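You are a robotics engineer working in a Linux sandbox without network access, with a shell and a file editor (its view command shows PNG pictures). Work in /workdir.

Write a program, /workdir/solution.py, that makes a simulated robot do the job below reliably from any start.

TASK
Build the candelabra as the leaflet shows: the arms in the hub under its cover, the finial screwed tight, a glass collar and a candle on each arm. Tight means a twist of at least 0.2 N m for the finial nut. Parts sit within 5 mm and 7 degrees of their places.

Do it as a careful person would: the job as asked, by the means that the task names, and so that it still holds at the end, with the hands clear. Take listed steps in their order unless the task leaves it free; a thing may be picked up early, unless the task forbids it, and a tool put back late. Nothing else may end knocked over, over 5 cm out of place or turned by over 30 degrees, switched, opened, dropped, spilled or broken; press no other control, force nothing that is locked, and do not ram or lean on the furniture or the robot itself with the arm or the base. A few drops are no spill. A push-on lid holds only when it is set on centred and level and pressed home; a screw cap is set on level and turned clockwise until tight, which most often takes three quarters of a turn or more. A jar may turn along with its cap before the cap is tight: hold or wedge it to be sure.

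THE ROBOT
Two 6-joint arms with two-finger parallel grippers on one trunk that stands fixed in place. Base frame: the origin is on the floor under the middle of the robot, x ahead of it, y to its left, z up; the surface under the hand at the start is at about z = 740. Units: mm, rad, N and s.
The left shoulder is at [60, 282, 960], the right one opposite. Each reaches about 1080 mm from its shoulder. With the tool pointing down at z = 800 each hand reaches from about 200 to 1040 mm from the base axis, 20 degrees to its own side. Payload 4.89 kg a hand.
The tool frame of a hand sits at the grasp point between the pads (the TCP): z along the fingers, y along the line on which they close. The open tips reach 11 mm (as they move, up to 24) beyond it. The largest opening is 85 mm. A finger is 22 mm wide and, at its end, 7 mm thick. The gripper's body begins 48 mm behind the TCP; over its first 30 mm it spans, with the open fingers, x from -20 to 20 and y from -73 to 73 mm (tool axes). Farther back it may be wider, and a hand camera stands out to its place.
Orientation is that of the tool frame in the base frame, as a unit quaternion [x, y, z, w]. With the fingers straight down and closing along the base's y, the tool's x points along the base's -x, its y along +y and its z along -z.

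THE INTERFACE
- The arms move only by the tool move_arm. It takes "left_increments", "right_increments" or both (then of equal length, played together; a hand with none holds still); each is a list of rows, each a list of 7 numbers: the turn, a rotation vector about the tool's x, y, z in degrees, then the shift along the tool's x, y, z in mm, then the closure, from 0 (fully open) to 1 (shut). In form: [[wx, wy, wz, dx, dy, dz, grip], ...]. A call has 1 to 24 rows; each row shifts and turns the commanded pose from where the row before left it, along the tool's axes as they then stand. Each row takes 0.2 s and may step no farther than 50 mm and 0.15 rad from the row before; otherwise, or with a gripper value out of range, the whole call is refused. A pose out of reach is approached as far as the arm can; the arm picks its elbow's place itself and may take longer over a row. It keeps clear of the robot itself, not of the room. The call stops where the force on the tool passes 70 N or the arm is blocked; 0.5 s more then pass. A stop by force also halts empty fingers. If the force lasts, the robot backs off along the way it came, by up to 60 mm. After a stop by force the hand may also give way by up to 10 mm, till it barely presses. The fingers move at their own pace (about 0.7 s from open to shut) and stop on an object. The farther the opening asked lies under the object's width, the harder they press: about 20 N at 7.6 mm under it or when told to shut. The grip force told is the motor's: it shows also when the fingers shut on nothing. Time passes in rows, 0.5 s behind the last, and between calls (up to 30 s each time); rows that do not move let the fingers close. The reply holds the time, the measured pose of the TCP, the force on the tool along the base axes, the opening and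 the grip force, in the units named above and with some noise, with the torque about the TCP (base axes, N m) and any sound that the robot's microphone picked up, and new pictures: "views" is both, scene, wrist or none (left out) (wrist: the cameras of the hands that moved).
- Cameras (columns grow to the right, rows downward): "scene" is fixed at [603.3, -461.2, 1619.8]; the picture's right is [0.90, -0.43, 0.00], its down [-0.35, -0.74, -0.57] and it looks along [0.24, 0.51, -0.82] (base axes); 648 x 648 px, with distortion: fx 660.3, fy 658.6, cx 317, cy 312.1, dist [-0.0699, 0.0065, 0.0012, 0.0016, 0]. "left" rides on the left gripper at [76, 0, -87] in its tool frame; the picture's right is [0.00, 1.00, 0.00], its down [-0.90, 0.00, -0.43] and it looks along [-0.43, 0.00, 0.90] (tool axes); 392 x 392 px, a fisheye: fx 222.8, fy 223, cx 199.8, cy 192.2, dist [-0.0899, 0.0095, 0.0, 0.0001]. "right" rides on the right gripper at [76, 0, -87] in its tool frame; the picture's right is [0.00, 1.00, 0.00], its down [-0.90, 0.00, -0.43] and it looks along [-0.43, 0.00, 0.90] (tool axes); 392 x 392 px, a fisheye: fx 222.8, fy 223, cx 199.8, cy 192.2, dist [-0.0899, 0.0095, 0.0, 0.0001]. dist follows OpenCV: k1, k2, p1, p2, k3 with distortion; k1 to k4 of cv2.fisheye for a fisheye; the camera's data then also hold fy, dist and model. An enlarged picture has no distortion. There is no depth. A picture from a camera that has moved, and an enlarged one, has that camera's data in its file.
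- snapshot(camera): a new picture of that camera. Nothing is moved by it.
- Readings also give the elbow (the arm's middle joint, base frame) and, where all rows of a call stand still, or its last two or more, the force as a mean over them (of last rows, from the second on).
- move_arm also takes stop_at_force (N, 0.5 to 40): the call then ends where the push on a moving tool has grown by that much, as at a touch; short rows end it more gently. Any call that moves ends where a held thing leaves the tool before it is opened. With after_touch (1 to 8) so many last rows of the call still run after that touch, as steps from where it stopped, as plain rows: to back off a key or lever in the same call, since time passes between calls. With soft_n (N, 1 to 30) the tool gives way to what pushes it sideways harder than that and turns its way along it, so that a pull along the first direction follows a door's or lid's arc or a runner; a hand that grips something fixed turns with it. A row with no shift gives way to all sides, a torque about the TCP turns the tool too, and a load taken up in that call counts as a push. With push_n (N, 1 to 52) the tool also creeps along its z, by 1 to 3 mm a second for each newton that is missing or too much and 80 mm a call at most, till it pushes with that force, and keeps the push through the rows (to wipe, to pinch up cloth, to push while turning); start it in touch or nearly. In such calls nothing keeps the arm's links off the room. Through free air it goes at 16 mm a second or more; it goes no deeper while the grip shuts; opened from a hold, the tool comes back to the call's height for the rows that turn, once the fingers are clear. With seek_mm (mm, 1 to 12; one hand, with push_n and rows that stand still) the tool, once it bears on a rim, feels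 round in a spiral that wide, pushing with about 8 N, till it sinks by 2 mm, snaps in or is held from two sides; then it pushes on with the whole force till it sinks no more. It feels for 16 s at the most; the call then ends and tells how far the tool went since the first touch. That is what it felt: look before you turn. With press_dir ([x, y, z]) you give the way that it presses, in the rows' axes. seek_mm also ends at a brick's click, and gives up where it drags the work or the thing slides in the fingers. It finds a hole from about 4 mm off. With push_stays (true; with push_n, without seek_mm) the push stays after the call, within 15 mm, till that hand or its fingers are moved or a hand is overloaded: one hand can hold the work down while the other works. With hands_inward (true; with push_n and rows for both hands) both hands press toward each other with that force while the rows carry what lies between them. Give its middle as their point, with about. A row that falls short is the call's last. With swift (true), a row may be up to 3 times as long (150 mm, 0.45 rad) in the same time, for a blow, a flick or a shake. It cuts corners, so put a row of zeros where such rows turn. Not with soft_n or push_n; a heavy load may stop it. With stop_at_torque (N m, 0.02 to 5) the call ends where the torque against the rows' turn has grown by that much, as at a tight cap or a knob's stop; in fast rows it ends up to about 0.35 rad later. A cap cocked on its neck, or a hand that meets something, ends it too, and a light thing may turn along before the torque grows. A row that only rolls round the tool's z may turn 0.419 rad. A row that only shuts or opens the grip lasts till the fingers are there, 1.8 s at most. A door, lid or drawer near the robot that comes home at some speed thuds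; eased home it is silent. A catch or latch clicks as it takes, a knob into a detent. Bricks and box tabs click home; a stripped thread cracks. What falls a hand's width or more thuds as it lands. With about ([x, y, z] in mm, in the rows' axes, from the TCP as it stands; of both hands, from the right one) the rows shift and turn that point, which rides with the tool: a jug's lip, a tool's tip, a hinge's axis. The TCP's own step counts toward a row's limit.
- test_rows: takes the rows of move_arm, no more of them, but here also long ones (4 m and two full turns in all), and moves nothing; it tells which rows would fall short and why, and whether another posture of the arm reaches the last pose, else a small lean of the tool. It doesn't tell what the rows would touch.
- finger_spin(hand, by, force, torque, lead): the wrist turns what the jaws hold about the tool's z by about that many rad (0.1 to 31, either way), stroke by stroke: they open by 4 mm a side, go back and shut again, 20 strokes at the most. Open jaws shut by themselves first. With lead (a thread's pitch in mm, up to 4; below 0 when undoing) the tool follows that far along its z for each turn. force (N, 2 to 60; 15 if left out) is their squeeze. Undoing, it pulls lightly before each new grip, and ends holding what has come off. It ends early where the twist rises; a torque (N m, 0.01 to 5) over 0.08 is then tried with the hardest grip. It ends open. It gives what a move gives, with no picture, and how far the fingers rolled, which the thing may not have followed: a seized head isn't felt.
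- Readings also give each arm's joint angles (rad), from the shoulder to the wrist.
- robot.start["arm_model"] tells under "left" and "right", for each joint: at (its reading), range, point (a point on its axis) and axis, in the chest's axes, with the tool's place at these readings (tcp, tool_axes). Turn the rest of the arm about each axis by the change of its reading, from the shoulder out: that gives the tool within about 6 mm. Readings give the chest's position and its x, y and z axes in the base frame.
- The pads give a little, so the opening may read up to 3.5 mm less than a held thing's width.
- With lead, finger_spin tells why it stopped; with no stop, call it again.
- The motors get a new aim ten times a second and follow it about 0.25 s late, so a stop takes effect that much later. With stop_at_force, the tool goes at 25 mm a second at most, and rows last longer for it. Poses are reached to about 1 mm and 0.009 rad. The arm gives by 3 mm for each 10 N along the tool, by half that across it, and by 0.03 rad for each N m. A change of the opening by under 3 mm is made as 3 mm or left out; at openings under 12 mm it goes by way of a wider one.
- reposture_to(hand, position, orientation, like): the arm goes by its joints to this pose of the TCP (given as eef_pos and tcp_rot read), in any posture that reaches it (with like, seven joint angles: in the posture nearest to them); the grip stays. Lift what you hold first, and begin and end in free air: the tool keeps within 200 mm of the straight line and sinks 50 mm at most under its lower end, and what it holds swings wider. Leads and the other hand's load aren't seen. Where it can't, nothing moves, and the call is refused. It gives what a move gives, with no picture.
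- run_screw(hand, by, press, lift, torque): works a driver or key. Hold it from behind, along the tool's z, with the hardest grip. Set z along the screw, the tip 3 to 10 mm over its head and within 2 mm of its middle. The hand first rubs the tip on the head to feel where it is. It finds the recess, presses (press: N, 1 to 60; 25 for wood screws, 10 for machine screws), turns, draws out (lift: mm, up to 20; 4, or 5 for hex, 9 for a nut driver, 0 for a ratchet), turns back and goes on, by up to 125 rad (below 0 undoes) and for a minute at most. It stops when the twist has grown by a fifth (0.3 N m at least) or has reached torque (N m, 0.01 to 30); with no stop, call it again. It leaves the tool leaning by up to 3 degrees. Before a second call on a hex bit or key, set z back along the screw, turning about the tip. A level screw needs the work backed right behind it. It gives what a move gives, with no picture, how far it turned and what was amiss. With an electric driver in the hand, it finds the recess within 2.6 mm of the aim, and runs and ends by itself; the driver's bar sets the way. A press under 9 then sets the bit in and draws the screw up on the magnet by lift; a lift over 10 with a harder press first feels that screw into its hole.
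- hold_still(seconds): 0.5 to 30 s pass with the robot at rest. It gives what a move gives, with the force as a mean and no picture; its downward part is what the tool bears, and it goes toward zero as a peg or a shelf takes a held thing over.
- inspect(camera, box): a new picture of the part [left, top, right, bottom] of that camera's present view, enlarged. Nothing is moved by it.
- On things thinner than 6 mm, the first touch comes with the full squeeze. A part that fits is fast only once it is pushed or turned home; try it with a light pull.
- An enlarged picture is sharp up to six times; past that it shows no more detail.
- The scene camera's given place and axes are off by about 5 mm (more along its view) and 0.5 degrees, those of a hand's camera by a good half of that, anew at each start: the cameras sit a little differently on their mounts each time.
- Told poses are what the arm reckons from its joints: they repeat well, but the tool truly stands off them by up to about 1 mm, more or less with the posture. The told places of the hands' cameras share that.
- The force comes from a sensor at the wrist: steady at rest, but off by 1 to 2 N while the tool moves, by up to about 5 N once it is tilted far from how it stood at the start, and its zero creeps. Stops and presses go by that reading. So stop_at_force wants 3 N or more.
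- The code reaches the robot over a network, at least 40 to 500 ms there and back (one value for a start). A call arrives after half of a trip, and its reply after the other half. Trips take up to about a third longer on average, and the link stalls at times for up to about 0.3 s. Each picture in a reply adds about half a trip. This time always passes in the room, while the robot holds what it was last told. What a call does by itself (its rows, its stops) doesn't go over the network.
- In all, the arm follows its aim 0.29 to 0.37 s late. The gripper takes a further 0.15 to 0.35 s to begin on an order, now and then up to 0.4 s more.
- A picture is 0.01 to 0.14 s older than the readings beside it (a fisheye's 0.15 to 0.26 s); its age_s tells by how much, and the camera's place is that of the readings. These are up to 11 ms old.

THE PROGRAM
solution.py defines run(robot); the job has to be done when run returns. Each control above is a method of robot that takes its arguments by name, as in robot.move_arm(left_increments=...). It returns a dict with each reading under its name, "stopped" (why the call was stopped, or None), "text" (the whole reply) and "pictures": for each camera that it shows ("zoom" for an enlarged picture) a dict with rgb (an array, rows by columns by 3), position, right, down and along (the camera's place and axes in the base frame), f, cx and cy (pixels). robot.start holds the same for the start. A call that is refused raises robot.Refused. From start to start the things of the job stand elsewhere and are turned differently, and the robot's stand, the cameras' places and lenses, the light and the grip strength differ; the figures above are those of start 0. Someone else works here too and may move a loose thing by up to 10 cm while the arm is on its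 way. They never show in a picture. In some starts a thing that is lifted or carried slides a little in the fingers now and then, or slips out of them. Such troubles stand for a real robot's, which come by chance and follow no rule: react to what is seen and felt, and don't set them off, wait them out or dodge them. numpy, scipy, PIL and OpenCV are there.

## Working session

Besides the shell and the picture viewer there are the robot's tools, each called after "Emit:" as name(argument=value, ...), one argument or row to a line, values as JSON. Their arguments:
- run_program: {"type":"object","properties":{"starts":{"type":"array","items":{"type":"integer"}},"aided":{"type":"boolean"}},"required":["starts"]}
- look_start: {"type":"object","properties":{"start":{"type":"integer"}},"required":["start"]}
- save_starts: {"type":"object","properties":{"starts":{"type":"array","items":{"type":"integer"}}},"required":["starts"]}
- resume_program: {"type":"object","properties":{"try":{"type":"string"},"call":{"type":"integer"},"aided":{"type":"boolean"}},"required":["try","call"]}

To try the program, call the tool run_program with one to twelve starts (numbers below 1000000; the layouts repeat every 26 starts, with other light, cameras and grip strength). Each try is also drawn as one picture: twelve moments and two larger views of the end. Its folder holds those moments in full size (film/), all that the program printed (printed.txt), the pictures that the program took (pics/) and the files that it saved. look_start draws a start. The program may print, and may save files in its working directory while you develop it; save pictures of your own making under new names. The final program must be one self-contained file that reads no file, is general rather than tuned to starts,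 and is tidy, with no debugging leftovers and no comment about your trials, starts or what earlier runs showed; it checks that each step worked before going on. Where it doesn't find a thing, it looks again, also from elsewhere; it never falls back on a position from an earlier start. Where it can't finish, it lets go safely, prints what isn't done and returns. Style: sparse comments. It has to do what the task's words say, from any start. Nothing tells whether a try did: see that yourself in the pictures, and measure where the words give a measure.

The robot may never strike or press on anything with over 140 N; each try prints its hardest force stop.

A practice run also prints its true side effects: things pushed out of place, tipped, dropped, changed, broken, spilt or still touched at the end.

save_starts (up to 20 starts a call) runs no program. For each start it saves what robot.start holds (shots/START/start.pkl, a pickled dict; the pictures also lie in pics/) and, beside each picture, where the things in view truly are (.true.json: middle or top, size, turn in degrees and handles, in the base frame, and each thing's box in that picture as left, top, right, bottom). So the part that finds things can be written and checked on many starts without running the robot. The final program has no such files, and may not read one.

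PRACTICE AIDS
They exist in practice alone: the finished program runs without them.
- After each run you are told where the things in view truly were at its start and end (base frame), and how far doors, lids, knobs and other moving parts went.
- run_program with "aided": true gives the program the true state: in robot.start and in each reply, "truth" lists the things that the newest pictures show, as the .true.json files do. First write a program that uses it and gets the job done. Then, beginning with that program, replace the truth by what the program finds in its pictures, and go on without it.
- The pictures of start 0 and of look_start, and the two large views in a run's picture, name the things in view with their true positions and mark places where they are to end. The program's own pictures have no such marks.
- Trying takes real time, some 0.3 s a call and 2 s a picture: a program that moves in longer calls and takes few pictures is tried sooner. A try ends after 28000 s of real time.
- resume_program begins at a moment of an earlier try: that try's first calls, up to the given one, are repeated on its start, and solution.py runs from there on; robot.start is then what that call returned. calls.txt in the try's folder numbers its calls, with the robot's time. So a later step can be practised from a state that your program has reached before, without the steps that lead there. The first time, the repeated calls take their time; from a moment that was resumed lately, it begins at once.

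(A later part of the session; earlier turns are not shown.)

```bash
cd /workdir/dev; cat a_geom.py b_shapes.py c_parts.py
```

```text
import collections
import contextlib
import copy
import functools
import heapq
import itertools

import numpy as np
import cv2
from scipy import ndimage
from scipy.interpolate import CubicSpline
from scipy.spatial.transform import Rotation

HANDS = ('left', 'right')
EX, EY, EZ = np.eye(3)
DOWN = np.diag([-1.0, 1.0, -1.0])
TABLE, BOARD, TALLEST, TRUNK = 740.0, 748.0, 850.0, 235.0


# ---------------------------------------------------------------- geometry

def norm(v):
    return np.linalg.norm(v, axis=-1)


def unit(v):
    v = np.asarray(v, float)
    return v / np.maximum(norm(v), 1e-9)[..., None]


def rot(axis, degrees):
    v = np.radians(np.asarray(degrees, float))[..., None] * np.asarray(axis, float)
    return Rotation.from_rotvec(v.reshape(-1, 3)).as_matrix().reshape(v.shape[:-1] + (3, 3))


def pose(R=np.eye(3), p=(0, 0, 0)):
    R, p = np.asarray(R, float), np.asarray(p, float)
    T = np.zeros(np.broadcast_shapes(R.shape[:-2], p.shape[:-1]) + (4, 4))
    T[..., :3, :3], T[..., :3, 3], T[..., 3, 3] = R, p, 1
    return T


def inv(T):
    Rt = np.swapaxes(T[..., :3, :3], -1, -2)
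    return pose(Rt, -(Rt @ T[..., :3, 3:])[..., 0])


def apply(T, P):
    P = np.asarray(P, float)
    if P.ndim == 1:
        return T[..., :3, :3] @ P + T[..., :3, 3]
    return P @ np.swapaxes(T[..., :3, :3], -1, -2) + T[..., None, :3, 3]


def moved(T, d):
    return pose(T[..., :3, :3], T[..., :3, 3] + d)


def turned(T, v, about):
    R = Rotation.from_rotvec(v).as_matrix()
    return pose(R, about - R @ about) @ T


def turn_between(A, B):
    return Rotation.from_matrix(B[:3, :3] @ A[:3, :3].T).as_rotvec()


def swing(a, b):
    c = np.cross(a, b)
    return unit(c) * np.arctan2(norm(c), np.dot(a, b))


def angle(a, b):
    return np.degrees(np.arccos(np.clip(np.sum(unit(a) * unit(b), -1), -1, 1)))


def heading(v):
    return np.degrees(np.arctan2(v[..., 1], v[..., 0]))


def level(degrees):
    return rot(EZ, degrees) @ EX


def line(A, B, step=40.0, turn=0.14):
    v, d = turn_between(A, B), B[:3, 3] - A[:3, 3]
    n = max(1, int(np.ceil(max(norm(d) / step, norm(v) / turn))))
    s = np.arange(1, n + 1)[:, None] / n
    return pose(Rotation.from_rotvec(s * v).as_matrix() @ A[:3, :3], A[:3, 3] + s * d)


def lattice(*axes):
    return np.stack(np.meshgrid(*axes, indexing='ij'), -1).reshape(-1, len(axes)).astype(float)


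class Chain:
    """Kinematics of one arm, in the elbow-up posture that it starts in."""
    UPPER, FORE, ASIDE, WRIST, TOOL = 425.0, 392.0, 135.0, 100.0, 242.0

    def __init__(self, hand, start):
        model = start['arm_model'][hand]
        self.side = 1 if hand == 'left' else -1
        self.base = np.add(start['chest position'], model['point'][0])
        self.limits = np.degrees(np.delete(model['range'], 2, 0))

    def forward(self, q):
        s = self.side
        q1, q2, q3, q4, q5, q6 = np.moveaxis(q, -1, 0)
        plane = rot(EZ, -s * q1)
        elbow = self.UPPER * rot(EY, q2) @ EZ
        wrist = elbow + self.FORE * rot(EY, q2 + q3) @ EZ
        pitch = rot(EY, q2 + q3 - q4)
        knuckle = wrist - s * self.ASIDE * EY
        links = np.stack([elbow, wrist, knuckle, knuckle + self.WRIST * pitch @ EX], -2)
        links = links @ np.swapaxes(plane, -1, -2) + self.base
        R = plane @ pitch @ rot(EX, s * (q5 - 90)) @ rot(EZ, s * q6) @ DOWN
        return pose(R, links[..., 3, :] + self.TOOL * R[..., 2]), links

    def balls(self, q):
        T, links = self.forward(q)
        joints = np.concatenate([links, apply(T, (0, 0, -225))[..., None, :]], -2)
        stations = [0, 0.3, 0.5, 0.68, 0.85, 1, 1.5, 2, 2.5, 3, 4]
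        return np.array([np.interp(stations, range(5), row) for row in np.eye(5)]).T @ joints

    def tour(self, stops, pace):
        """Tool poses along straight lines in the joints from stop to stop, each a share of the longest row from the last."""
        q = np.concatenate([np.linspace(a, b, 40) for a, b in zip(stops, stops[1:])])
        tools = self.forward(q)[0]
        steps = inv(tools[:-1]) @ tools[1:]
        effort = np.maximum(norm(steps[:, :3, 3]) / 44, Rotation.from_matrix(steps[:, :3, :3]).magnitude() / 0.135)
        effort = np.r_[0, np.cumsum(effort + 1e-6)]
        marks = np.linspace(0, effort[-1], int(np.ceil(effort[-1] / pace)) + 1)[1:]
        return self.forward(np.stack([np.interp(marks, effort, joint) for joint in q.T], -1))[0]

    def inverse(self, T):
        """Joint angles in degrees, and the slack: under 0 the pose is out of reach, from 1 on it is easy."""
        s, R = self.side, T[..., :3, :3]
        w = T[..., :3, 3] - self.TOOL * R[..., 2] - self.base
        r = np.sqrt(np.maximum(w[..., 0] ** 2 + w[..., 1] ** 2 - self.ASIDE ** 2, 1))
        yaw = heading(w) + np.degrees(np.arctan2(s * self.ASIDE, r))
        R = rot(EZ, -yaw) @ R
        bend = np.degrees(np.arcsin(np.clip(R[..., 1, 2], -1, 1)))
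        pitch = np.degrees(np.arctan2(-R[..., 0, 2], -R[..., 2, 2]))
        roll = heading((rot(EX, -bend) @ rot(EY, -pitch) @ R @ DOWN)[..., 0])
        x = r - self.WRIST * np.cos(np.radians(pitch))
        z = w[..., 2] + self.WRIST * np.sin(np.radians(pitch))
        span = np.hypot(x, z)
        fold = np.arccos(np.clip((span ** 2 - self.UPPER ** 2 - self.FORE ** 2) / (2 * self.UPPER * self.FORE), -1, 1))
        lift = np.arctan2(x, z) - np.arctan2(self.FORE * np.sin(fold), self.UPPER + self.FORE * np.cos(fold))
        lift, fold = np.degrees(lift), np.degrees(fold)
        q = np.stack([-s * yaw, lift, fold, lift + fold - pitch, 90 + s * bend, s * roll], -1)
        room = np.minimum(q - self.limits[:, 0], self.limits[:, 1] - q).min(-1)
        ahead = self.base[0] + x * np.cos(np.radians(yaw)) + np.minimum(s * self.ASIDE * np.sin(np.radians(yaw)), 0)
        slack = np.min([(self.UPPER + self.FORE - 10 - span) / 50, (span - 300) / 50, (room - 4) / 20, (ahead - TRUNK) / 50,
                        (68 + s * bend) / 25, (53 - s * bend) / 15, (110 - np.abs(pitch)) / 10], 0)
        return q, slack


# ---------------------------------------------------------------- shapes

def resample(points, step):
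    points = np.asarray(points, float)
    s = np.r_[0, np.cumsum(norm(np.diff(points, axis=0)))]
    t = np.linspace(0, s[-1], max(2, int(round(s[-1] / step)) + 1))
    return np.stack([np.interp(t, s, c) for c in points.T], -1)


def box_distance(P, centre, half):
    d = np.abs(P - centre) - half
    return norm(np.maximum(d, 0)) + np.minimum(d.max(-1), 0)


class Field:
    """Signed distance to a filled polygon or a curve in a plane, as a table."""

    def __init__(self, points, filled, cell=0.25):
        self.cell, self.low = cell, points.min(0) - 12
        size = np.ceil((points.max(0) + 12 - self.low) / cell).astype(int)
        mask = np.zeros(size, np.uint8)
        corners = [np.round((points - self.low)[:, ::-1] / cell * 16).astype(np.int32)]
        if filled:
            cv2.fillPoly(mask, corners, 1, shift=4)
        else:
            cv2.polylines(mask, corners, False, 1, shift=4)
        self.table = (ndimage.distance_transform_edt(mask == 0) - ndimage.distance_transform_edt(mask) + mask) * cell

    def __call__(self, a, b):
        i, j = (a - self.low[0]) / self.cell + 0.5, (b - self.low[1]) / self.cell + 0.5
        ci, cj = np.clip(i, 0, self.table.shape[0] - 1), np.clip(j, 0, self.table.shape[1] - 1)
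        return np.hypot(self.table[ci.astype(int), cj.astype(int)], self.cell * np.hypot(i - ci, j - cj)) * \
            np.sign(self.table[ci.astype(int), cj.astype(int)] + 1e-9)


class Shape:
    """A rigid thing: its distance field, points on its skin, and the edges that it shows from a given eye."""

    def __init__(self, name, step=2.0):
        self.name, self.step, self.zones, self.usual = name, step, ('z',), (0, 180)
        self.solids, self.skins, self.pairs, self.creases, self.glimpses = [], [], [], [], {}

    def patch(self, P, N):
        both = np.concatenate([P, N], -1)
        self.pairs.append(np.stack([both, np.roll(both, 1, 1)], -2).reshape(-1, 2, 6))
        self.pairs.append(np.stack([both[:-1], both[1:]], -2).reshape(-1, 2, 6))

    def crease(self, P, tangent, first, second, weight):
        self.creases.append(np.concatenate(
            [*np.broadcast_arrays(P, tangent, first, second), np.full((len(P), 1), weight)], -1))

    def lathe(self, profile, at=(0, 0, 0)):
        """The profile runs anticlockwise in (radius, height); a third number weighs that corner's edge."""
        C = np.array([p[:2] for p in profile], float)
        sides = unit(np.diff(C, axis=0))
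        faces = sides[:, ::-1] * [1, -1]

        def spin(rz, count):
            a = np.arange(count) * 2 * np.pi / count
            return np.stack(np.broadcast_arrays(rz[..., :1] * np.cos(a), rz[..., :1] * np.sin(a), rz[..., 1:]), -1)

        def count_for(radius):
            return max(12, int(2 * np.pi * radius / self.step))

        for i, face in enumerate(faces):
            rz = resample(C[i:i + 2], self.step)
            rz, count = (rz[1:] + rz[:-1]) / 2, count_for(C[i:i + 2, 0].max())
            outer = face[0] > -0.01
            if outer:
                self.skins.append(spin(rz, count).reshape(-1, 3) + at)
            if outer and face[0] > 0.01:
                self.patch(spin(rz, max(count, 36)) + at, spin(np.tile(face, (len(rz), 1)), max(count, 36)))
            if i and C[i, 0] > 0:
                count, before = count_for(C[i, 0]), faces[i - 1]
                ring = spin(C[i], count)
                weight = profile[i][2] if len(profile[i]) > 2 else float(angle(before, face) > 25)
                self.crease(ring + at, unit(np.cross(EZ, ring)), spin(before, count), spin(face, count), weight)
        field = Field(np.r_[C, C[::-1] * [-1, 1]], True)
        self.solids.append(lambda P: field(np.hypot(P[..., 0] - at[0], P[..., 1] - at[1]), P[..., 2] - at[2]))
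        return self

    def tube(self, curve, radius):
        C = resample(curve, self.step)
        side = unit(np.gradient(C, axis=0)) @ [[0, 0, 1], [-1, 0, 0]]
        a = np.arange(18)[:, None] * np.pi / 9
        N = side[:, None] * np.cos(a) + EY * np.sin(a)
        P = (C @ [[1, 0, 0], [0, 0, 1]])[:, None] + radius * N
        self.patch(P, N)
        self.skins.append(P.reshape(-1, 3))
        field = Field(curve, False)
        self.solids.append(lambda Q: np.hypot(field(Q[..., 0], Q[..., 2]), Q[..., 1]) - radius)
        return self

    def prism(self, corners, top, up=EZ, weight=1.0, hole=False):
        """Edges of a flat polygon that runs anticlockwise about `up`, and of the walls that go `top` down from it."""
        corners = np.asarray(corners, float)
        sides = unit(np.roll(corners, -1, 0) - corners)
        walls = np.cross(sides, up) * (-1 if hole else 1)
        for i, corner in enumerate(corners):
            P = resample([corner, corners[(i + 1) % len(corners)]], self.step)
            P = (P[1:] + P[:-1]) / 2
            self.crease(P, sides[i], up, walls[i], weight)
            if top:
                self.crease(P - top * up, sides[i], -up, walls[i], weight)
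                P = resample([corner, corner - top * up], self.step)
                self.crease((P[1:] + P[:-1]) / 2, up, walls[i - 1], walls[i], weight)
        return self

    def box(self, low, high, weight=1.0):
        (x0, y0, z0), (x1, y1, z1) = low, high
        self.prism([(x0, y0, z1), (x1, y0, z1), (x1, y1, z1), (x0, y1, z1)], z1 - z0, weight=weight)
        centre, half = np.add(low, high) / 2, np.subtract(high, low) / 2
        P = lattice(*[resample([[a], [b]], self.step)[:, 0] for a, b in zip(low, high)])
        self.skins.append(P[box_distance(P, centre, half) > -0.01])
        self.solids.append(lambda Q: box_distance(Q, centre, half))
        return self

    def socket(self, centre, depth, weight):
        solid, middle = self.solids.pop(), np.subtract(centre, [0, 0, depth / 2 - 5])
        self.solids.append(lambda P: np.maximum(solid(P), -box_distance(P, middle, (5.5, 4.5, depth / 2 + 5))))
        return self.prism(opening_of(*centre), 0, weight=weight, hole=True)

    def finish(self, **facts):
        self.__dict__.update(facts)
        skin = np.concatenate(self.skins)
        self.skin = skin[np.unique(np.round(skin / (2 * self.step)), axis=0, return_index=True)[1]]
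        self.middle = (skin.min(0) + skin.max(0)) / 2
        self.reach = norm(skin - self.middle).max()
        self.pairs = np.concatenate(self.pairs) if self.pairs else np.zeros((0, 2, 6))
        self.offsets = np.sum(self.pairs[..., :3] * self.pairs[..., 3:], -1)
        self.normals = np.ascontiguousarray(self.pairs[..., 3:].reshape(-1, 3))
        self.creases = np.concatenate(self.creases)
        self.strides = np.cumsum(np.minimum(1.2 + 0.15 * np.arange(40), 3.5))
        self.strides = self.strides[self.strides < 2 * self.reach, None]
        return self

    def distance(self, P):
        return np.min([solid(P) for solid in self.solids], 0)

    def covers(self, eye, P):
        ray, gap = unit(eye - P), self.middle - P
        nearest = np.sum(gap * ray, -1)
        hit = (np.sum(gap * gap, -1) - nearest ** 2 < self.reach ** 2) & (nearest > -self.reach)
        if hit.any():
            steps = np.maximum(nearest[hit] - self.reach, 1.0) + np.arange(0, min(2 * self.reach, 170), 2.5)[:, None]
            hit[hit] = (self.distance(P[hit] + steps[..., None] * ray[hit]) < np.minimum(0.1 * steps - 0.2, 0.8)).any(0)
        return hit

    def likelihood(self, R):
        tilt = angle(R[..., :3, 2], EZ)
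        return np.where((tilt >= self.usual[0]) & (tilt <= self.usual[1]), 1.0, 0.65)

    def zone(self, P):
        axis, *cuts = self.zones
        return np.searchsorted(cuts, np.hypot(P[:, 0], P[:, 1]) if axis == 'r' else P[:, 'xyz'.index(axis)])

    def glimpse(self, direction):
        """An equal number of edge points and normals from each zone, as seen from afar."""
        key = tuple(np.round(direction * 6).astype(int))
        if key not in self.glimpses:
            P, N, weight, _ = self.edges(self.middle + 500 * unit(key), 2.0)
            zone, picks = self.zone(P), []
            for k in range(3):
                share = weight * (zone == k) if np.sum(zone == k) > 4 else weight
                picks.append(np.searchsorted(np.cumsum(share), (np.arange(PROBES) + 0.3 + 0.2 * k) / PROBES * share.sum()))
            self.glimpses[key] = np.array([P[picks] - self.middle, N[picks]]).reshape(2, -1, 3)
        return self.glimpses[key]

    def edges(self, eye, spacing=None):
        """Edge points seen from the eye, the normals of their planes of sight, weights, and which are outlines."""
        g = (self.normals @ eye).reshape(-1, 2) - self.offsets
        cross = g[:, 0] * g[:, 1] < 0
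        s = (g[cross, :1] / (g[cross, :1] - g[cross, 1:]))
        rim = self.pairs[cross, 0] * (1 - s) + self.pairs[cross, 1] * s
        C = self.creases
        sight = unit(eye - C[:, :3])
        first, second = np.sum(C[:, 6:9] * sight, -1), np.sum(C[:, 9:12] * sight, -1)
        outline = first * second < 0
        across = np.cross(C[:, 3:6], sight)
        keep = (outline | ((first > 0) & (C[:, 12] > 0))) & (norm(across) > 0.25)
        across = unit(across[keep])
        across *= np.sign(np.sum(across * (C[keep, 6:9] + C[keep, 9:12]), -1) + 1e-9)[:, None]
        P, N = np.r_[rim[:, :3], C[keep, :3]], np.r_[unit(rim[:, 3:]), across]
        weight = np.r_[np.full(len(rim), 0.7), np.where(outline[keep], np.maximum(C[keep, 12], 0.7), C[keep, 12])]
        outline = np.r_[np.ones(len(rim), bool), outline[keep]]
        if spacing:
            cell = np.round(P / spacing) @ [1, 1e3, 1e6]
            pick = np.unique(cell, return_index=True)[1]
            P, N, weight, outline = P[pick], N[pick], weight[pick], outline[pick]
        ray = P + self.strides[:, None] * unit(eye - P)
        seen = (self.distance(ray).min(0) > -0.3) & (self.distance(P + 0.4 * N * outline[:, None]) > -0.3)
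        return P[seen], N[seen], weight[seen], outline[seen]


# ---------------------------------------------------------------- the kit

SEAT, BEAD_HEIGHT, HUB_TOP, HUB_HEIGHT, COVER_HEIGHT, ROD_TOP = 40.0, 46.0, 29.7, 41.0, 22.0, 162.0
SOCKET_RADIUS, PEG, CUP, PAN, CUP_FLOOR, CUP_RIM = 19.1, 25.5, 80.0, 10.8, 16.0, 38.8


def opening_of(x, y, z):
    return np.array([(-1, -1, 0), (1, -1, 0), (1, 1, 0), (-1, 1, 0)]) * [5.25, 4.25, 0] + [x, y, z]


def attitudes(tilts, turns):
    return np.array([rot(EZ, turn) @ rot(EX, tilt) for tilt in tilts for turn in turns])


def around(step):
    return np.arange(0, 360, step)


def attitudes_all(step):
    tilts = np.arange(0, 181, step)
    counts = np.maximum(np.round(360 / step * np.sin(np.radians(tilts))), 1)
    return np.concatenate([rot(EZ, around(360 / count)) @ rot(EX, tilt) for tilt, count in zip(tilts, counts)])


def make_kit():
    flat, tipped = attitudes([0], [0]), attitudes([14], around(60))
    over = np.r_[attitudes([180], [0]), attitudes([166], around(60))]
    foot = Shape('foot', 3.0).lathe([(0, 0), (60, 0), (60, 5.8), (48, 10.5, 0), (36, 15.5, 0), (19.9, 21.6, 1), (8.5, 27, 0),
                                     (14, SEAT - 1, 0), (14, SEAT), (4, SEAT, 0.5), (4, ROD_TOP - 1, 0.5),
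                                     (3.2, ROD_TOP, 1.5), (0, ROD_TOP)]).finish(rests=flat, zones=('z', 15, 45))
    belly = [(25.9 * np.cos(a), 23 + 25.9 * np.sin(a), 0) for a in np.linspace(-1.093, 1.093, 9)]
    bead = Shape('bead').lathe([(4.5, 1.5, 2), (6.1, 0, 2), *belly, (4.5, BEAD_HEIGHT, 2), (4.5, 1.5)])
    bead.finish(zones=('r', 8), rests=attitudes_all(18))
    hub = Shape('hub').lathe([(4.5, 1.5), (6.1, 0), (27.5, 0, 0.5), (29, 1.5, 0.5), (29, HUB_TOP), (10, HUB_TOP, 0.5),
                              (10, HUB_HEIGHT), (4.5, HUB_HEIGHT), (4.5, 1.5)])
    for turn in around(120):
        hub.prism(opening_of(SOCKET_RADIUS, 0, HUB_TOP) @ rot(EZ, turn).T, 0, weight=2.0, hole=True)
    spins = rot(EZ, np.arange(0, 120, 15))
    hub.finish(zones=('r', 11, 26), usual=(0, 28), rests=np.r_[(np.r_[flat, tipped][:, None] @ spins).reshape(-1, 3, 3), attitudes([90], around(15)),
                           attitudes([158], around(30)), over])
    knots = [(9, 5), (18, 4.85), (28, 0.5), (38, -10.2), (50, -19), (64, -21), (73, -17), (81, 0)]
    arm = Shape('arm').box((-5, -4, -PEG), (5, 4, 0)).box((-5, -5.75, 0), (10.4, 5.75, 10.45))
    arm.tube(CubicSpline(np.arange(8), knots)(np.linspace(0, 7, 80)), 3.85)
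    arm.lathe([(0, -0.4), (4.5, -0.4, 0.5), (18, 7.75, 0.7), (18, PAN), (12.5, PAN, 0.5), (12.5, CUP_RIM), (10.9, CUP_RIM),
               (9.6, CUP_RIM - 1.2, 0.5), (9.6, CUP_FLOOR, 0.3), (0, CUP_FLOOR)], (CUP, 0, 0))
    arm.finish(zones=('x', 12, 61), usual=(0, 115), rests=attitudes([0, 25, -25, 52, -52, 70, -70, 86, -86, 102, -102, 140, -140, 180], around(6)))
    cover = Shape('cover').lathe([(4.6, 1.5), (6.2, 0), (27, 0), (27.3, 5), (26.2, 11), (22.3, 16.5, 0), (18.3, 20.5, 0),
                                  (11, COVER_HEIGHT, 0), (4.6, COVER_HEIGHT, 2), (4.6, 1.5)])
    cover.finish(zones=('r', 8), usual=(0, 28), rests=np.r_[flat, tipped, over, attitudes([35, 90, 145], around(20))])
    collar = Shape('collar').lathe([(13.45, 1.5), (15, 0), (19, 0, 0), (24.4, 3, 0), (28.1, 8, 0), (29, 14, 0), (27.2, 20),
                                    (13.45, 20), (13.45, 1.5)])
    collar.finish(zones=('r', 16), usual=(0, 28), rests=np.r_[flat, tipped, over, attitudes([35, 90, 145], around(20))])
    finial = Shape('finial', 1.5).lathe([(0, 12), (3.8, 12, 0.3), (3.8, 1), (5.4, 0), (10.8, 0, 0), (13.8, 2.25), (13.8, 15.4),
                                         (5.15, 21.3, 0.7), (8.05, 28.5), (1.6, 42), (0, 42)])
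    finial.finish(zones=('z', 8, 20), usual=(55, 130), rests=np.r_[flat, tipped, attitudes([72, 90, 112], around(10))])
    candle = Shape('candle').lathe([(0, 0), (8, 0), (9, 1), (9.3, 75.7), (7.1, 87.85, 0), (2.1, 94), (0, 94)])
    candle.finish(zones=('z', 40, 74), usual=(0, 10), rests=np.r_[flat, attitudes([70, 90, 108], around(6))])

    facing = attitudes([0], np.arange(-120, -59, 2))
    rack = Shape('rack', 4.0).box((-120, -125, 0), (120, 125, 8))
    for y in (-80, 0, 80):
        rack.box((-47, y - 8, 8), (-31, y + 8, 13), 0.5).box((-108.5, y - 9, 8), (-87.5, y + 9, 29), 0.5).socket((-98, y, 29), 19, 1.0)
    rack.lathe([(0, 8), (4, 8), (4, 18), (2.5, 19), (0, 19)], (76, -67, 0)).finish(rests=facing, zones=('z', 8.5))
    tray = Shape('tray', 4.0).box((-120, -125, 0), (120, 125, 8))
    for x in (-75, 0, 75):
        tray.lathe([(11, 8), (17.5, 8), (17.5, 24), (11, 24), (11, 8)], (x, 85, 0))
    tray.finish(rests=facing, zones=('z', 8.5))
    slope = unit([0, -260, 151])
    sheet = np.array([(-210, 0, 5), (210, 0, 5), (210, 151, 265), (-210, 151, 265)], float)
    leaflet = Shape('leaflet', 8.0).prism(sheet, 0, slope)
    leaflet.skins.append(np.linspace(resample(sheet[[0, 3]], 8), resample(sheet[[1, 2]], 8), 53).reshape(-1, 3))
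    leaflet.solids.append(lambda P: np.maximum(box_distance(P, (0, 96, 132), (210, 97, 133)), (P - sheet[0]) @ slope))
    leaflet.finish(zones=('x', -209, 209), rests=attitudes([0], np.arange(-106, -73, 1.0)))
    leaflet.reach += 30
    return {s.name: s for s in (foot, bead, hub, arm, cover, collar, finial, candle, rack, tray, leaflet)}


# ---------------------------------------------------------------- the hand

MOUNT = pose(np.array([(0, 1, 0), unit([-0.9028, 0, -0.43]), unit([-0.43, 0, 0.9028])]).T, (76, 0, -87))


def fingertip(opening):
    return np.sqrt(57.15 ** 2 - (opening / 2 - 4.5) ** 2) - 32.2


def pad_shape(opening):
    tip, corner, half, length = fingertip(opening) - 0.5, 4.3, 11.2, 37.5
    a = np.linspace(0, np.pi / 2, 4)
    end = np.c_[half - corner + corner * np.cos(a), tip - corner + corner * np.sin(a)]
    outline = np.r_[[(half, tip - length)], end, end[::-1] * [-1, 1], [(-half, tip - length)]]
    shape = Shape('pads', 1.5)
    for side in (1, -1):
        y = side * (opening / 2 + 0.4)
        face = np.insert(outline, 1, y, 1)
        shape.prism(face[::side], 6.4, -side * EY)
        shape.crease(resample([(half, y + side * 1.3, tip - length), (half, y + side * 1.3, tip - corner)], 1.5), EZ, EX, EX, 1.0)
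        shape.skins.append(face)
        shape.solids.append(lambda P, c=(0, y + side * 3.2, tip - length / 2 - 1): box_distance(P, c, (half, 3.2, length / 2 - 1)))
    return shape.finish()


class Gripper:
    """The hand at one opening, as boxes in the tool frame; each skin point has the room that it wants."""
    name = 'hand'

    def __init__(self, opening):
        w, tip = opening / 2, fingertip(opening)
        boxes = []

        def bar(a, b, wide, thick, room):
            a, b = np.array(a, float), np.array(b, float)
            along = unit(b - a)
            side = EX if abs(along[0]) < 0.5 else EY
            boxes.append((pose(np.c_[side, np.cross(along, side), along], (a + b) / 2), (wide / 2, thick / 2, norm(b - a) / 2), room))

        crank = np.radians(-4 + 44 * (1 - opening / 85))
        for s in (1, -1):
            elbow = (0, s * (31 + 33 * np.cos(crank)), -90 + 33 * np.sin(crank))
            bar((0, s * (w + 3.4), tip - 37.5), (0, s * (w + 3.4), tip), 22, 6.8, 0)
            bar((0, s * (w + 10), tip - 42), (0, s * (w + 10), tip - 6.5), 22, 6.5, 0)
            bar((0, s * (w + 8), tip - 40), (0, s * 13, -90), 36, 12, 2)
            bar((0, s * (w + 6), tip - 45), (0, s * (w + 33), tip - 51), 26, 13, 2)
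            bar((0, s * (w + 26), tip - 48), elbow, 24, 14, 3)
            bar((0, s * 30, -88), elbow, 24, 16, 3)
        bar((0, 0, -48), (0, 0, -66), 32, 50, 1.5)
        bar((0, 0, -66), (0, 0, -100), 36, 82, 2)
        bar((0, 0, -95), (0, 0, -185), 72, 72, 4)
        bar((-44, 0, -82), (-44, 0, -129), 28, 92, 4)
        bar((90.5, 0, -117), (78, 0, -90.5), 30, 30, 4)
        bar((30, 0, -127), (80, 0, -108), 16, 12, 4)
        self.frames = np.array([b[0] for b in boxes])
        self.into, self.halves = inv(self.frames), np.array([b[1] for b in boxes])
        skins, rooms = [], []
        for frame, half, room in boxes:
            P = lattice(*[resample([[-h], [h]], (3.5, 7, 7, 9, 12)[int(room)])[:, 0] for h in half])
            skins.append(apply(frame, P[box_distance(P, 0, np.array(half)) > -0.01]))
            rooms.append(np.full(len(skins[-1]), float(room)))
        skin, room = np.concatenate(skins), np.concatenate(rooms)
        outside = self.distance(skin) > -1
        self.skin, self.room = skin[outside], room[outside]
        self.middle, self.reach = np.array([0, 0, -80.0]), 135.0

    def distance(self, P):
        return box_distance(apply(self.into, P.reshape(-1, 3)), 0, self.halves[:, None]).min(0).reshape(P.shape[:-1])

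    def covers(self, eye, P):
        start = apply(self.into, eye)[:, None]
        ray = apply(self.into, P) - start + 1e-9
        a, b = (-self.halves[:, None] - start) / ray, (self.halves[:, None] - start) / ray
        enter, leave = np.minimum(a, b).max(-1), np.maximum(a, b).min(-1)
        return ((enter < leave) & (enter > 0.1) & (enter < 0.992)).any(0)


@functools.lru_cache(None)
def gripper(opening):
    return Gripper(opening)


class Ball:
    name, middle, reach = 'limb', np.zeros(3), 60.0

    def distance(self, P):
        return norm(P) - self.reach

    def covers(self, eye, P):
        ray = unit(eye - P)
        along = -np.sum(P * ray, -1)
        return (along > 0) & (along < norm(eye - P)) & (norm(P + along[:, None] * ray) < self.reach)


Grasp = collections.namedtuple('Grasp', 'tool width cost kind')


def grasps_about(point, width, bites, cost=0.0, turns=around(15), leans=around(15)):
    """Tool poses that close across the part's axis at the point, with the fingertips a bite beyond it."""
    found = []
    for (k, bite), lean in itertools.product(enumerate(bites), leans):
        for R in rot(EZ, turns) @ rot(EY, lean) @ DOWN:
            tool = pose(R, point + (bite - fingertip(width)) * R[:, 2])
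            blind = (max(30 - angle(apply(tool, MOUNT[:3, 3]) - np.multiply(point, [1, 1, 0]), EZ), 0) / 13) ** 2
            found.append(Grasp(tool, width, cost + blind + 0.6 * k, (bite, lean)))
    return found


@functools.lru_cache(None)
def grasps(shape):
    if shape.name == 'arm':
        found = grasps_about((4, 0, 6.5), 11.5, (4.5, 3), 0, turns=[0, 180], leans=range(-40, 41, 8))
        found += grasps_about((CUP, 0, 27), 25, (9, 5), 0.5)
        found = [grasp._replace(kind=k) for k, grasp in enumerate(found)]
    else:
        height, width, bites = {
            'foot': (140, 8, (12,)), 'bead': (23, 51, (11, 7)), 'hub': (22, 58, (8, 4)), 'cover': (6, 54, (3.5, 1.5, -0.5)),
            'collar': (14, 58, (8, 4)), 'finial': (9, 27, (6, 3)), 'candle': (62, 18, (12, 6))}[shape.name]
        found = grasps_about((0, 0, height), width, bites)

    def fits(grasp):
        claw = gripper(round(grasp.width) + 3)
        return (shape.distance(apply(grasp.tool, claw.skin)) - claw.room).min() > 0
    return [grasp for grasp in found if fits(grasp)]
```

```bash
cd /workdir/dev; cat d_vision.py e_search.py
```

```text
# ---------------------------------------------------------------- pictures

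FINE = (2, 1.3, 0.8, 0.5, 0.35)


def edge_tensor(image):
    smooth = cv2.GaussianBlur(image, (0, 0), 0.7)
    gx, gy = cv2.Scharr(smooth, -1, 1, 0, scale=1 / 32), cv2.Scharr(smooth, -1, 0, 1, scale=1 / 32)
    return cv2.GaussianBlur(np.stack([(gx * gx - gy * gy).mean(-1), (2 * gx * gy).mean(-1)], -1), (0, 0), 0.6)


def edge_strength(slope, faint):
    return slope ** 2 / (slope ** 2 + faint ** 2) * (1 + np.minimum(slope, 0.15) / 0.15) / 2


class View:
    """A pinhole picture with its edge maps. `screens` are the shapes, with their poses, that may hide things in it."""

    def __init__(self, picture, camera, screens=()):
        self.camera, self.screens = camera, list(screens)
        self.f, self.centre = picture['f'], np.array([picture['cx'], picture['cy']])
        self.rgb = picture['rgb']
        self.size = np.array(self.rgb.shape[1::-1])
        image = np.log(self.rgb.astype(np.float32) + 25)
        grey = image.mean(-1, keepdims=True)
        image = self.image = grey + 1.6 * (image - grey)
        self.levels, self.kept = [], np.ones(self.size[::-1], np.float32)
        for _ in range(4):
            self.levels.append(edge_tensor(image))
            image = cv2.pyrDown(image)
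        self.faint = 0.012 + 2 * np.sqrt(np.percentile(norm(self.levels[0]), 20))

    def changed(self, **changes):
        view = copy.copy(self)
        view.__dict__.pop('relief', None)
        view.__dict__.update(changes)
        return view

    def behind(self, things):
        return self.changed(screens=self.screens + [(thing.shape, thing.T) for thing in things])

    def rubbed(self, dots):
        mask = np.ones_like(self.kept)
        for P, radius in dots:
            uv, depth = self.project(P)
            inside = ((uv > -10) & (uv < self.size + 10)).all(-1)
            for at, size in zip(np.round(uv[inside]).astype(int).tolist(), radius * self.f / depth[inside]):
                cv2.circle(mask, at, round(size), 0, -1)
        if mask.all():
            return self
        levels = [tensor * mask[::2 ** k, ::2 ** k, None] for k, tensor in enumerate(self.levels)]
        return self.changed(kept=self.kept * mask, levels=levels)

    def relief(self):
        return Relief(self)

    @property
    def eye(self):
        return self.camera[:3, 3]

    def project(self, P):
        q = (P - self.eye) @ self.camera[:3, :3]
        depth = np.maximum(q[..., 2], 1.0)
        return self.centre + self.f * q[..., :2] / depth[..., None], depth

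    def rays(self, uv):
        uv = (np.asarray(uv, float) - self.centre) / self.f
        return np.concatenate([uv, np.ones(uv.shape[:-1] + (1,))], -1) @ self.camera[:3, :3].T

    def at_height(self, uv, z):
        rays = self.rays(uv)
        return self.eye + rays * (z - self.eye[2]) / rays[..., 2:]

    def shows(self, P, border=3):
        uv, _ = self.project(P)
        inside = ((uv > border) & (uv < self.size - 1 - border)).all(-1)
        for shape, T in self.screens:
            if inside.any():
                back = inv(T)
                inside[inside] = ~shape.covers(apply(back, self.eye), apply(back, P[inside]))
        return inside

    def edges(self, shape, T, spacing=None):
        P, N, weight, outline = shape.edges(apply(inv(T), self.eye), spacing)
        P, N = apply(T, P), N @ T[:3, :3].T
        seen = self.shows(P)
        return P[seen], N[seen], weight[seen], outline[seen], weight.sum()

    def search(self, P, N, width):
        """Offsets in mm along N of the picture's edges near the points, with their strengths."""
        uv, depth = self.project(P)
        normal = N @ self.camera[:3, :3]
        stretch = norm(normal[:, :2])
        normal = normal[:, :2] / stretch[:, None]
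        pixel = depth / self.f * stretch
        span = 2.5 * width / np.median(pixel)
        tier = int(np.clip(np.ceil(np.log2(span / 9)), 0, len(self.levels) - 1))
        count = int(max(span / 2 ** tier, 5)) + 1
        steps = np.arange(-count, count + 1)
        at = (uv[:, None] / 2 ** tier + steps[:, None] * normal[:, None]).astype(np.float32)
        tensor = cv2.remap(self.levels[tier], at, None, cv2.INTER_LINEAR)
        energy = norm(tensor) + 1e-12
        wanted = np.stack([normal[:, 0] ** 2 - normal[:, 1] ** 2, 2 * normal[:, 0] * normal[:, 1]], -1)
        agree = np.maximum(np.sum(tensor * wanted[:, None], -1) / energy, 0)[:, 1:-1]
        g = np.sqrt(energy)
        before, here, after = g[:, :-2], g[:, 1:-1], g[:, 2:]
        peak = (here >= before) & (here > after)
        shift = np.clip((before - after) / (2 * np.minimum(before - 2 * here + after, -1e-9)), -0.5, 0.5)
        strength = peak * agree ** 3 * edge_strength(here, self.faint)
        return (steps[1:-1] + shift) * (pixel * 2 ** tier)[:, None], strength, pixel


def match(view, P, N, width):
    offset, strength, pixel = view.search(P, N, width)
    width = np.maximum(width, 0.8 * pixel)[:, None]
    pull = strength * np.exp(-0.5 * (offset / width) ** 2)
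    best = pull.max(1)
    share = pull ** 3 + 1e-12
    return np.sum(share * offset, 1) / share.sum(1), best, pixel


def tie_point(local, normal, through, sigma):
    return np.r_[local, 1.0], np.r_[normal, -np.dot(normal, through)], sigma


def tie_axis(local, normal, degrees):
    return np.r_[local, 0.0], np.r_[normal, 0.0], np.radians(degrees)


def standing(degrees=0.1):
    return [tie_axis(EZ, EX, degrees), tie_axis(EZ, EY, degrees), tie_point(np.zeros(3), EZ, TABLE * EZ, 0.7)]


def leash(shape, T, millimetres, degrees, axes=np.eye(3)):
    """Ties that keep the pose near T, along and about the columns of `axes`."""
    a, shifts, turns = axes.T, np.broadcast_to(millimetres, 3), np.broadcast_to(degrees, 3)
    return [tie_point(shape.middle, a[k], apply(T, shape.middle), shifts[k]) for k in range(3)] + \
        [tie_axis(a[k - 2] @ T[:3, :3], a[k - 1], turns[k]) for k in range(3)]


def fit(shape, T, views, widths=(3, 2, 1.3, 0.8, 0.5, 0.35), ties=(), spacing=None, rounds=2):
    """Aligns the shape's edges with the views. Each tie holds a point or direction of it to a plane."""
    for width in widths:
        seen = [(view, view.edges(shape, T, spacing)) for view in views]
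        start = T
        for _ in range(rounds):
            middle = apply(T, shape.middle)
            H, b = np.diag([1 / 0.15 ** 2] * 3 + [1 / 5.0 ** 2] * 3), np.zeros(6)
            D = T @ inv(start)
            for view, (P, N, weight, _, _) in seen:
                if len(P) < 5:
                    continue
                P, N = apply(D, P), N @ D[:3, :3].T
                offset, trust, pixel = match(view, P, N, width)
                J = np.c_[np.cross(P - middle, N), N]
                w = weight * trust / (0.15 + 0.25 * width ** 2 + 2 * pixel ** 2)
                H, b = H + (J.T * w) @ J, b + (J.T * w) @ offset
            for local, plane, sigma in ties:
                X = T @ local
                J = np.r_[np.cross(X[:3] - X[3] * middle, plane[:3]), X[3] * plane[:3]] / sigma
                H, b = H + np.outer(J, J), b - J * (plane @ X) / sigma
            step = np.linalg.solve(H, b)
            T = moved(turned(T, step[:3], middle), step[3:])
    return T


def nudged(shape, T, view, degrees=0.15):
    """The pose, shifted across the line of sight so that it fits the view."""
    ray = unit(apply(T, shape.middle) - view.eye)
    across = unit(np.cross(ray, view.camera[:3, 0]))
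    return fit(shape, T, [view], (3,) + FINE, leash(shape, T, (3, 3, 0.05), degrees, np.c_[np.cross(across, ray), across, ray]))


def support(shape, T, views, width=0.5):
    """How well the views bear the pose out in all zones of the shape, from 0 to 1."""
    found, total, shown = np.zeros(3), np.zeros(3), 0.0
    for view in views:
        P, N, weight, _, whole = view.edges(shape, T)
        if len(P) >= 5:
            trust = match(view, P, N, width)[1]
            chance = (match(view, P + 5 * width * N, N, width)[1] + match(view, P - 5 * width * N, N, width)[1]) / 2
            u, v = np.round(view.project(P)[0]).astype(int).T
            zone = shape.zone(apply(inv(T), P))
            found += np.bincount(zone, weight * (trust - 0.5 * chance), 3)
            total += np.bincount(zone, weight * (0.35 + 0.65 * view.kept[v, u]), 3)
            shown += weight.sum() / whole
    if not shown:
        return 0.0
    share = np.sqrt(total) / np.sqrt(total).sum()
    return (np.prod((np.maximum(found / (total + 1), 0) + 0.03) ** share) - 0.03) * shown / (shown + 0.15)


# ---------------------------------------------------------------- finding things

CELL, LAYER, BINS, PLANE, PROBES = 3.0, 5.0, 8, 760.0, 20
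BOARDS, GLASS = ('rack', 'tray'), ('bead', 'cover', 'collar')
STANDING = BOARDS + ('leaflet', 'foot')
STOCK = (['leaflet'], ['rack', 'tray'], ['foot'], ['collar'] * 3 + ['cover', 'bead'], ['hub'], ['candle'] * 3, ['arm'] * 3,
         ['finial'])
ROOM = np.array([(480.0, -800.0), (1200.0, 950.0)])


class Relief:
    """A view's edges as they fall on a level plane, one map for each direction of edge."""

    def __init__(self, view):
        self.eye = view.eye
        rays = view.rays(lattice([0, view.size[0]], [0, view.size[1]]))
        corners = view.eye[:2] + rays[:, :2] * (PLANE - view.eye[2]) / np.minimum(rays[:, 2:], -0.02)
        self.low = np.clip(corners.min(0), ROOM[0], ROOM[1] - 30)
        self.count = np.maximum((np.minimum(corners.max(0), ROOM[1]) - self.low) / CELL, 10).astype(int)
        P = lattice(*[a + np.arange(2 * n) * CELL / 2 for a, n in zip(self.low, self.count)], [PLANE])
        P = P.reshape(*2 * self.count, 3)
        uv, depth = view.project(P)
        uv, blur = uv.astype(np.float32), 0.2 * CELL * view.f / np.median(depth)
        image = cv2.remap(cv2.GaussianBlur(view.image, (0, 0), blur), uv, None, cv2.INTER_LINEAR, borderMode=cv2.BORDER_REPLICATE)
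        tensor = edge_tensor(image)
        energy = norm(tensor) + 1e-12
        seen = view.shows(P[::2, ::2].reshape(-1, 3)).reshape(self.count).astype(np.uint8)
        seen = cv2.erode(seen, np.ones((3, 3), np.uint8)).astype(np.float32)
        strength = edge_strength(np.sqrt(energy), view.faint + 0.01) * cv2.remap(view.kept, uv, None, cv2.INTER_LINEAR)
        self.maps = np.zeros((BINS + 1, *self.count + 2), np.int16)
        for k, a in enumerate(np.arange(BINS) * 2 * np.pi / BINS):
            edge = strength * np.maximum(tensor @ np.float32([-np.cos(a), np.sin(a)]) / energy, 0) ** 2
            edge = cv2.GaussianBlur(cv2.dilate(edge, np.ones((3, 3), np.uint8)), (0, 0), 1.0)[::2, ::2] * seen
            self.maps[k, 1:-1, 1:-1] = 60 * (edge - 0.8 * cv2.GaussianBlur(edge, (0, 0), 4) * seen)
        self.maps[BINS, 1:-1, 1:-1] = 60 * cv2.GaussianBlur(seen, (0, 0), 4)

    def layer(self, xs, ys, z, which):
        scale = (self.eye[2] - PLANE) / max(self.eye[2] - z, 20)
        i, j = [np.clip(np.round((e + (v - e) * scale - low) / CELL).astype(int) + 1, 0, n + 1)
                for v, e, low, n in zip((xs, ys), self.eye, self.low, self.count)]
        return self.maps[which].take(i, -2).take(j, -1)


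def sweep_tile(shape, reliefs, low, count, ground):
    heights = ground - ((shape.skin - shape.middle) @ shape.rests[:, 2].T).min(0)
    margin = int(shape.reach / CELL) + 2
    xs, ys = [a + np.arange(-margin, n + margin + 1) * CELL for a, n in zip(low, count)]
    total = np.zeros((len(heights), 3, count[0] * len(ys)), np.int16)
    cover = np.zeros(count)
    for relief in reliefs:
        seen = relief.layer(xs[margin:-margin - 1], ys[margin:-margin - 1], PLANE, BINS) / 60
        if seen.mean() < 0.1:
            continue
        cover += seen
        sight = unit(relief.eye - [*(low + count * CELL / 2), PLANE])
        P, N = np.einsum('tij,tkpj->ktpi', shape.rests, [shape.glimpse(d) for d in sight @ shape.rests])
        tiers, tier = np.unique(np.round((P[..., 2] + heights[:, None]) / LAYER), return_inverse=True)
        volume = np.array([relief.layer(xs, ys, z, slice(BINS)) for z in tiers * LAYER])
        i, j = np.moveaxis(np.round(P[..., :2] / CELL).astype(int) + margin, -1, 0)
        turn = np.round(heading(N) * BINS / 180).astype(int) % BINS
        first = np.ravel_multi_index((tier.reshape(i.shape), turn, i, j), volume.shape)
        windows = np.lib.stride_tricks.sliding_window_view(volume.ravel(), total.shape[2])
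        for row, index in zip(total, first):
            row += windows[index.reshape(3, -1)].sum(1, dtype=np.int16)
    total = total.reshape(len(heights), 3, count[0], -1)[..., :count[1]] / np.float32(60 * PROBES * (cover + 0.7))
    total, odds, found = np.prod(np.maximum(total, 0) + 0.02, 1), shape.likelihood(shape.rests), []
    for odd in np.unique(odds):
        kind = np.flatnonzero(odds == odd)
        score, best = odd * np.cbrt(total[kind].max(0)) - 0.02, kind[total[kind].argmax(0)]
        for i, j in np.argwhere((score == ndimage.maximum_filter(score, 5)) & (score > 0.03)):
            R, middle = shape.rests[best[i, j]], [xs[i + margin], ys[j + margin], heights[best[i, j]]]
            found.append((score[i, j], pose(R, middle - R @ shape.middle)))
    return found


def sweep(shape, views, low, high, ground=TABLE + 5):
    """Rough poses of the shape at rest with its middle between the corners, the likeliest first."""
    reliefs = [view.relief for view in views]
    low, span = np.asarray(low, float), np.subtract(high, low)
    tiles = np.ceil(span / 150)
    count = np.ceil(span / tiles / CELL).astype(int)
    found = [hit for tile in lattice(*map(np.arange, tiles))
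             for hit in sweep_tile(shape, reliefs, low + tile * count * CELL, count, ground)]
    return sorted(found, key=lambda hit: -hit[0])


class Thing:
    def __init__(self, shape, T):
        self.shape, self.name, self.T = shape, shape.name, T
        self.score, self.lost, self.seat = 0.0, False, None

    @property
    def middle(self):
        return apply(self.T, self.shape.middle)

    @property
    def skin(self):
        return apply(self.T, self.shape.skin)

    def distance(self, P):
        return self.shape.distance(apply(inv(self.T), P))

    def near(self, others, gap=0.0):
        return [o for o in others if o is not self and norm(o.middle - self.middle) < o.shape.reach + self.shape.reach + gap]

    def intrudes(self, others, depth):
        for other in self.near(others):
            gaps = other.distance(self.skin)
            if gaps.min() < -depth or (other.name not in BOARDS and np.mean(gaps < 2) > 0.2):
                return True
        return False


class Group:
    """Things that are fitted as one shape, in the frame of the base."""

    def __init__(self, things):
        self.things, self.middle = things, np.mean([thing.middle for thing in things], 0)

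    def edges(self, eye, spacing):
        found = []
        for thing in self.things:
            P, N, weight, outline = thing.shape.edges(apply(inv(thing.T), eye), spacing)
            P, N, seen = apply(thing.T, P), N @ thing.T[:3, :3].T, np.ones(len(P), bool)
            for other in thing.near(self.things, 200):
                seen &= ~other.shape.covers(apply(inv(other.T), eye), apply(inv(other.T), P))
            found.append((P[seen], N[seen], weight[seen], outline[seen]))
        return [np.concatenate(column) for column in zip(*found)]

    def zone(self, P):
        return np.zeros(len(P), int)


def colours(views, P):
    """The logarithm of the colour at the points in each view, NaN where it doesn't show them."""
    found = np.full((len(views), len(P), 3), np.nan)
    for row, view in zip(found, views):
        seen = view.shows(P)
        u, v = np.round(view.project(P[seen])[0]).astype(int).T
        row[seen] = np.log(view.rgb[v, u] + 10.0)
    return found


def table_corners(views):
    xs, ys = np.arange(520, 960, 3.0), np.arange(*ROOM[:, 1], 3.0)
    c = np.ma.masked_invalid(colours(views, lattice(xs, ys, [TABLE]))).mean(0).filled(0).reshape(len(xs), len(ys), 3)
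    red, warmth = c[..., 0], c[..., 0] - c[..., 2]
    inner = np.ix_(xs > 640, np.abs(ys - 100) < 400)
    wood = (warmth > np.percentile(warmth[inner], 75) - 0.3) & (red > np.median(red[inner]) - 0.4)
    runs, _ = ndimage.label(ndimage.binary_closing(wood.mean(0) > 0.2, np.ones(9)))
    across = runs == np.bincount(runs)[1:].argmax() + 1
    return np.array([(xs[wood[:, across].mean(1) > 0.25][0], ys[across][0]), (1040, ys[across][-1])])


def without(views, things, table=None, fixtures=False):
    """Copies of the views with the edges of known things rubbed out."""
    rubbed = []
    for view in views:
        dots = []
        for thing in things:
            rim, skin = view.edges(thing.shape, thing.T)[0], thing.skin
            if thing.name in BOARDS:
                plate = np.abs(apply(inv(thing.T), rim)).max(1) > 118
                rim, skin = (rim, skin[skin[:, 2] > BOARD + 3]) if fixtures else (rim[plate], skin[:0])
            dots += [(rim, 3.0), (skin, 1.5 * thing.shape.step)]
        if table is not None:
            (x0, y0), (x1, y1) = table
            dots.append((resample([(x1, y0, TABLE), (x0, y0, TABLE), (x0, y1, TABLE), (x1, y1, TABLE)], 3.0), 5.0))
        rubbed.append(view.rubbed(dots))
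    return rubbed


def facing(thing, views):
    return [v for v in views if v.shows(thing.skin[::7]).mean() > (0.3 if thing.shape.reach < 100 else 0.1)]


def glassy(thing, views):
    c = colours(views, thing.skin).reshape(-1, 3)
    c = c[np.isfinite(c[:, 0])]
    return np.mean((c[:, 2] > c[:, 1] + 0.1) & (c[:, 0] > c[:, 1] + 0.3)) if len(c) else 0.0


def rate(thing, views, width=0.7):
    thing.score = support(thing.shape, thing.T, facing(thing, views), width) * thing.shape.likelihood(thing.T)
    return thing.score


def refit(shape, T, views, enough, jolts):
    """The best fit from the pose, and from poses near it or near that fit for as long as it isn't good enough."""
    best, chance = (-1, T), np.random.default_rng(0)
    for k in range(jolts + 1):
        start = (T, best[1])[k % 2]
        if k:
            start = moved(turned(start, chance.normal(0, 0.09, 3), apply(start, shape.middle)), chance.normal((0, 0, 1.5), 2.5))
        found = fit(shape, start, views, (3, 2, 1.4, 1, 0.7), standing() if shape.name in STANDING else (), 2.5)
        best = max(best, (support(shape, found, views, 0.7), found), key=lambda pair: pair[0])
        if best[0] >= enough:
            break
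    return best


def candidates(shape, views, known, low, high, seeds=(), tries=10, barred=(), enough=0.0):
    """Things of that shape that the views may show at rest among the known ones."""
    found, jolts = [], 14
    for T in [*seeds, *(T for _, T in sweep(shape, views, low, high))]:
        thing = Thing(shape, T)
        if any(other.shape is shape and norm(other.middle - thing.middle) < 25 for other in barred):
            continue
        near = facing(thing, views)
        if not near or all(Thing(shape, moved(T, dz * EZ)).intrudes(known, 7) for dz in (0, 7)):
            continue
        if (glassy(thing, near) < 0.06) if shape.name in GLASS else (glassy(thing, near) > 0.25):
            continue
        score, thing.T = refit(shape, T, near, enough, jolts)
        if TABLE - 9 < thing.skin[:, 2].min() < TABLE + 35:
            found.append(thing)
        tries, jolts = tries - 1, 0 if score >= enough else max(jolts - 3, 0)
        if tries <= 0:
            break
    return found


def bores(bead, views):
    """Poses of the bead, either way up, with its bore at the darkest spots that the views show on it."""
    R, shape, found = attitudes_all(4), bead.shape, []
    rings = np.array([radius * level(around(45)) + BEAD_HEIGHT / 2 * EZ for radius in (1.5, 3.2, 7.5)]).reshape(-1, 3)
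    for view in views:
        near = R[angle(R[:, :, 2], view.eye - bead.middle) < 62]
        red = colours([view], apply(pose(near, bead.middle), rings).reshape(-1, 3))[0, :, 0].reshape(-1, 3, 8)
        dark = np.nan_to_num(np.percentile(red[:, 2], 20, 1) - np.percentile(red[:, :2], 70, (1, 2)))
        for _ in range(2):
            best = near[dark.argmax()]
            found += [pose(flip, bead.middle - flip @ shape.middle) for flip in best @ rot(EX, [0, 180]) if dark.max() > 0.05]
            dark[angle(near[:, :, 2], best[:, 2]) < 20] = 0
    return [Thing(shape, fit(shape, T, views, FINE)) for T in found]


def mouth(bead, views):
    """How plainly the most direct view shows the end of the bore, which is chamfered on the underside; and its slant."""
    view = max(views, key=lambda view: abs(unit(view.eye - bead.middle) @ bead.T[:3, 2]))
    slant, ring = angle(view.eye - bead.middle, bead.T[:3, 2]), level(around(8))
    P = apply(bead.T, 4.5 * ring + BEAD_HEIGHT * EZ if slant < 90 else 6.1 * ring)
    N = unit(np.cross(np.cross(EZ, ring) @ bead.T[:3, :3].T, view.eye - P))
    return np.median(match(view, P, N, 0.35)[1]) * (1 if slant < 90 else 2.5), min(slant, 180 - slant)


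def holders(name, known):
    places = {('tray', 'candle'): [(x, 85, 8) for x in (-75, 0, 75)], ('rack', 'arm'): [(-98, y, 37.5) for y in (-80, 0, 80)]}
    return [thing.T @ pose(p=p) for thing in known for p in places.get((thing.name, name), [])]
```

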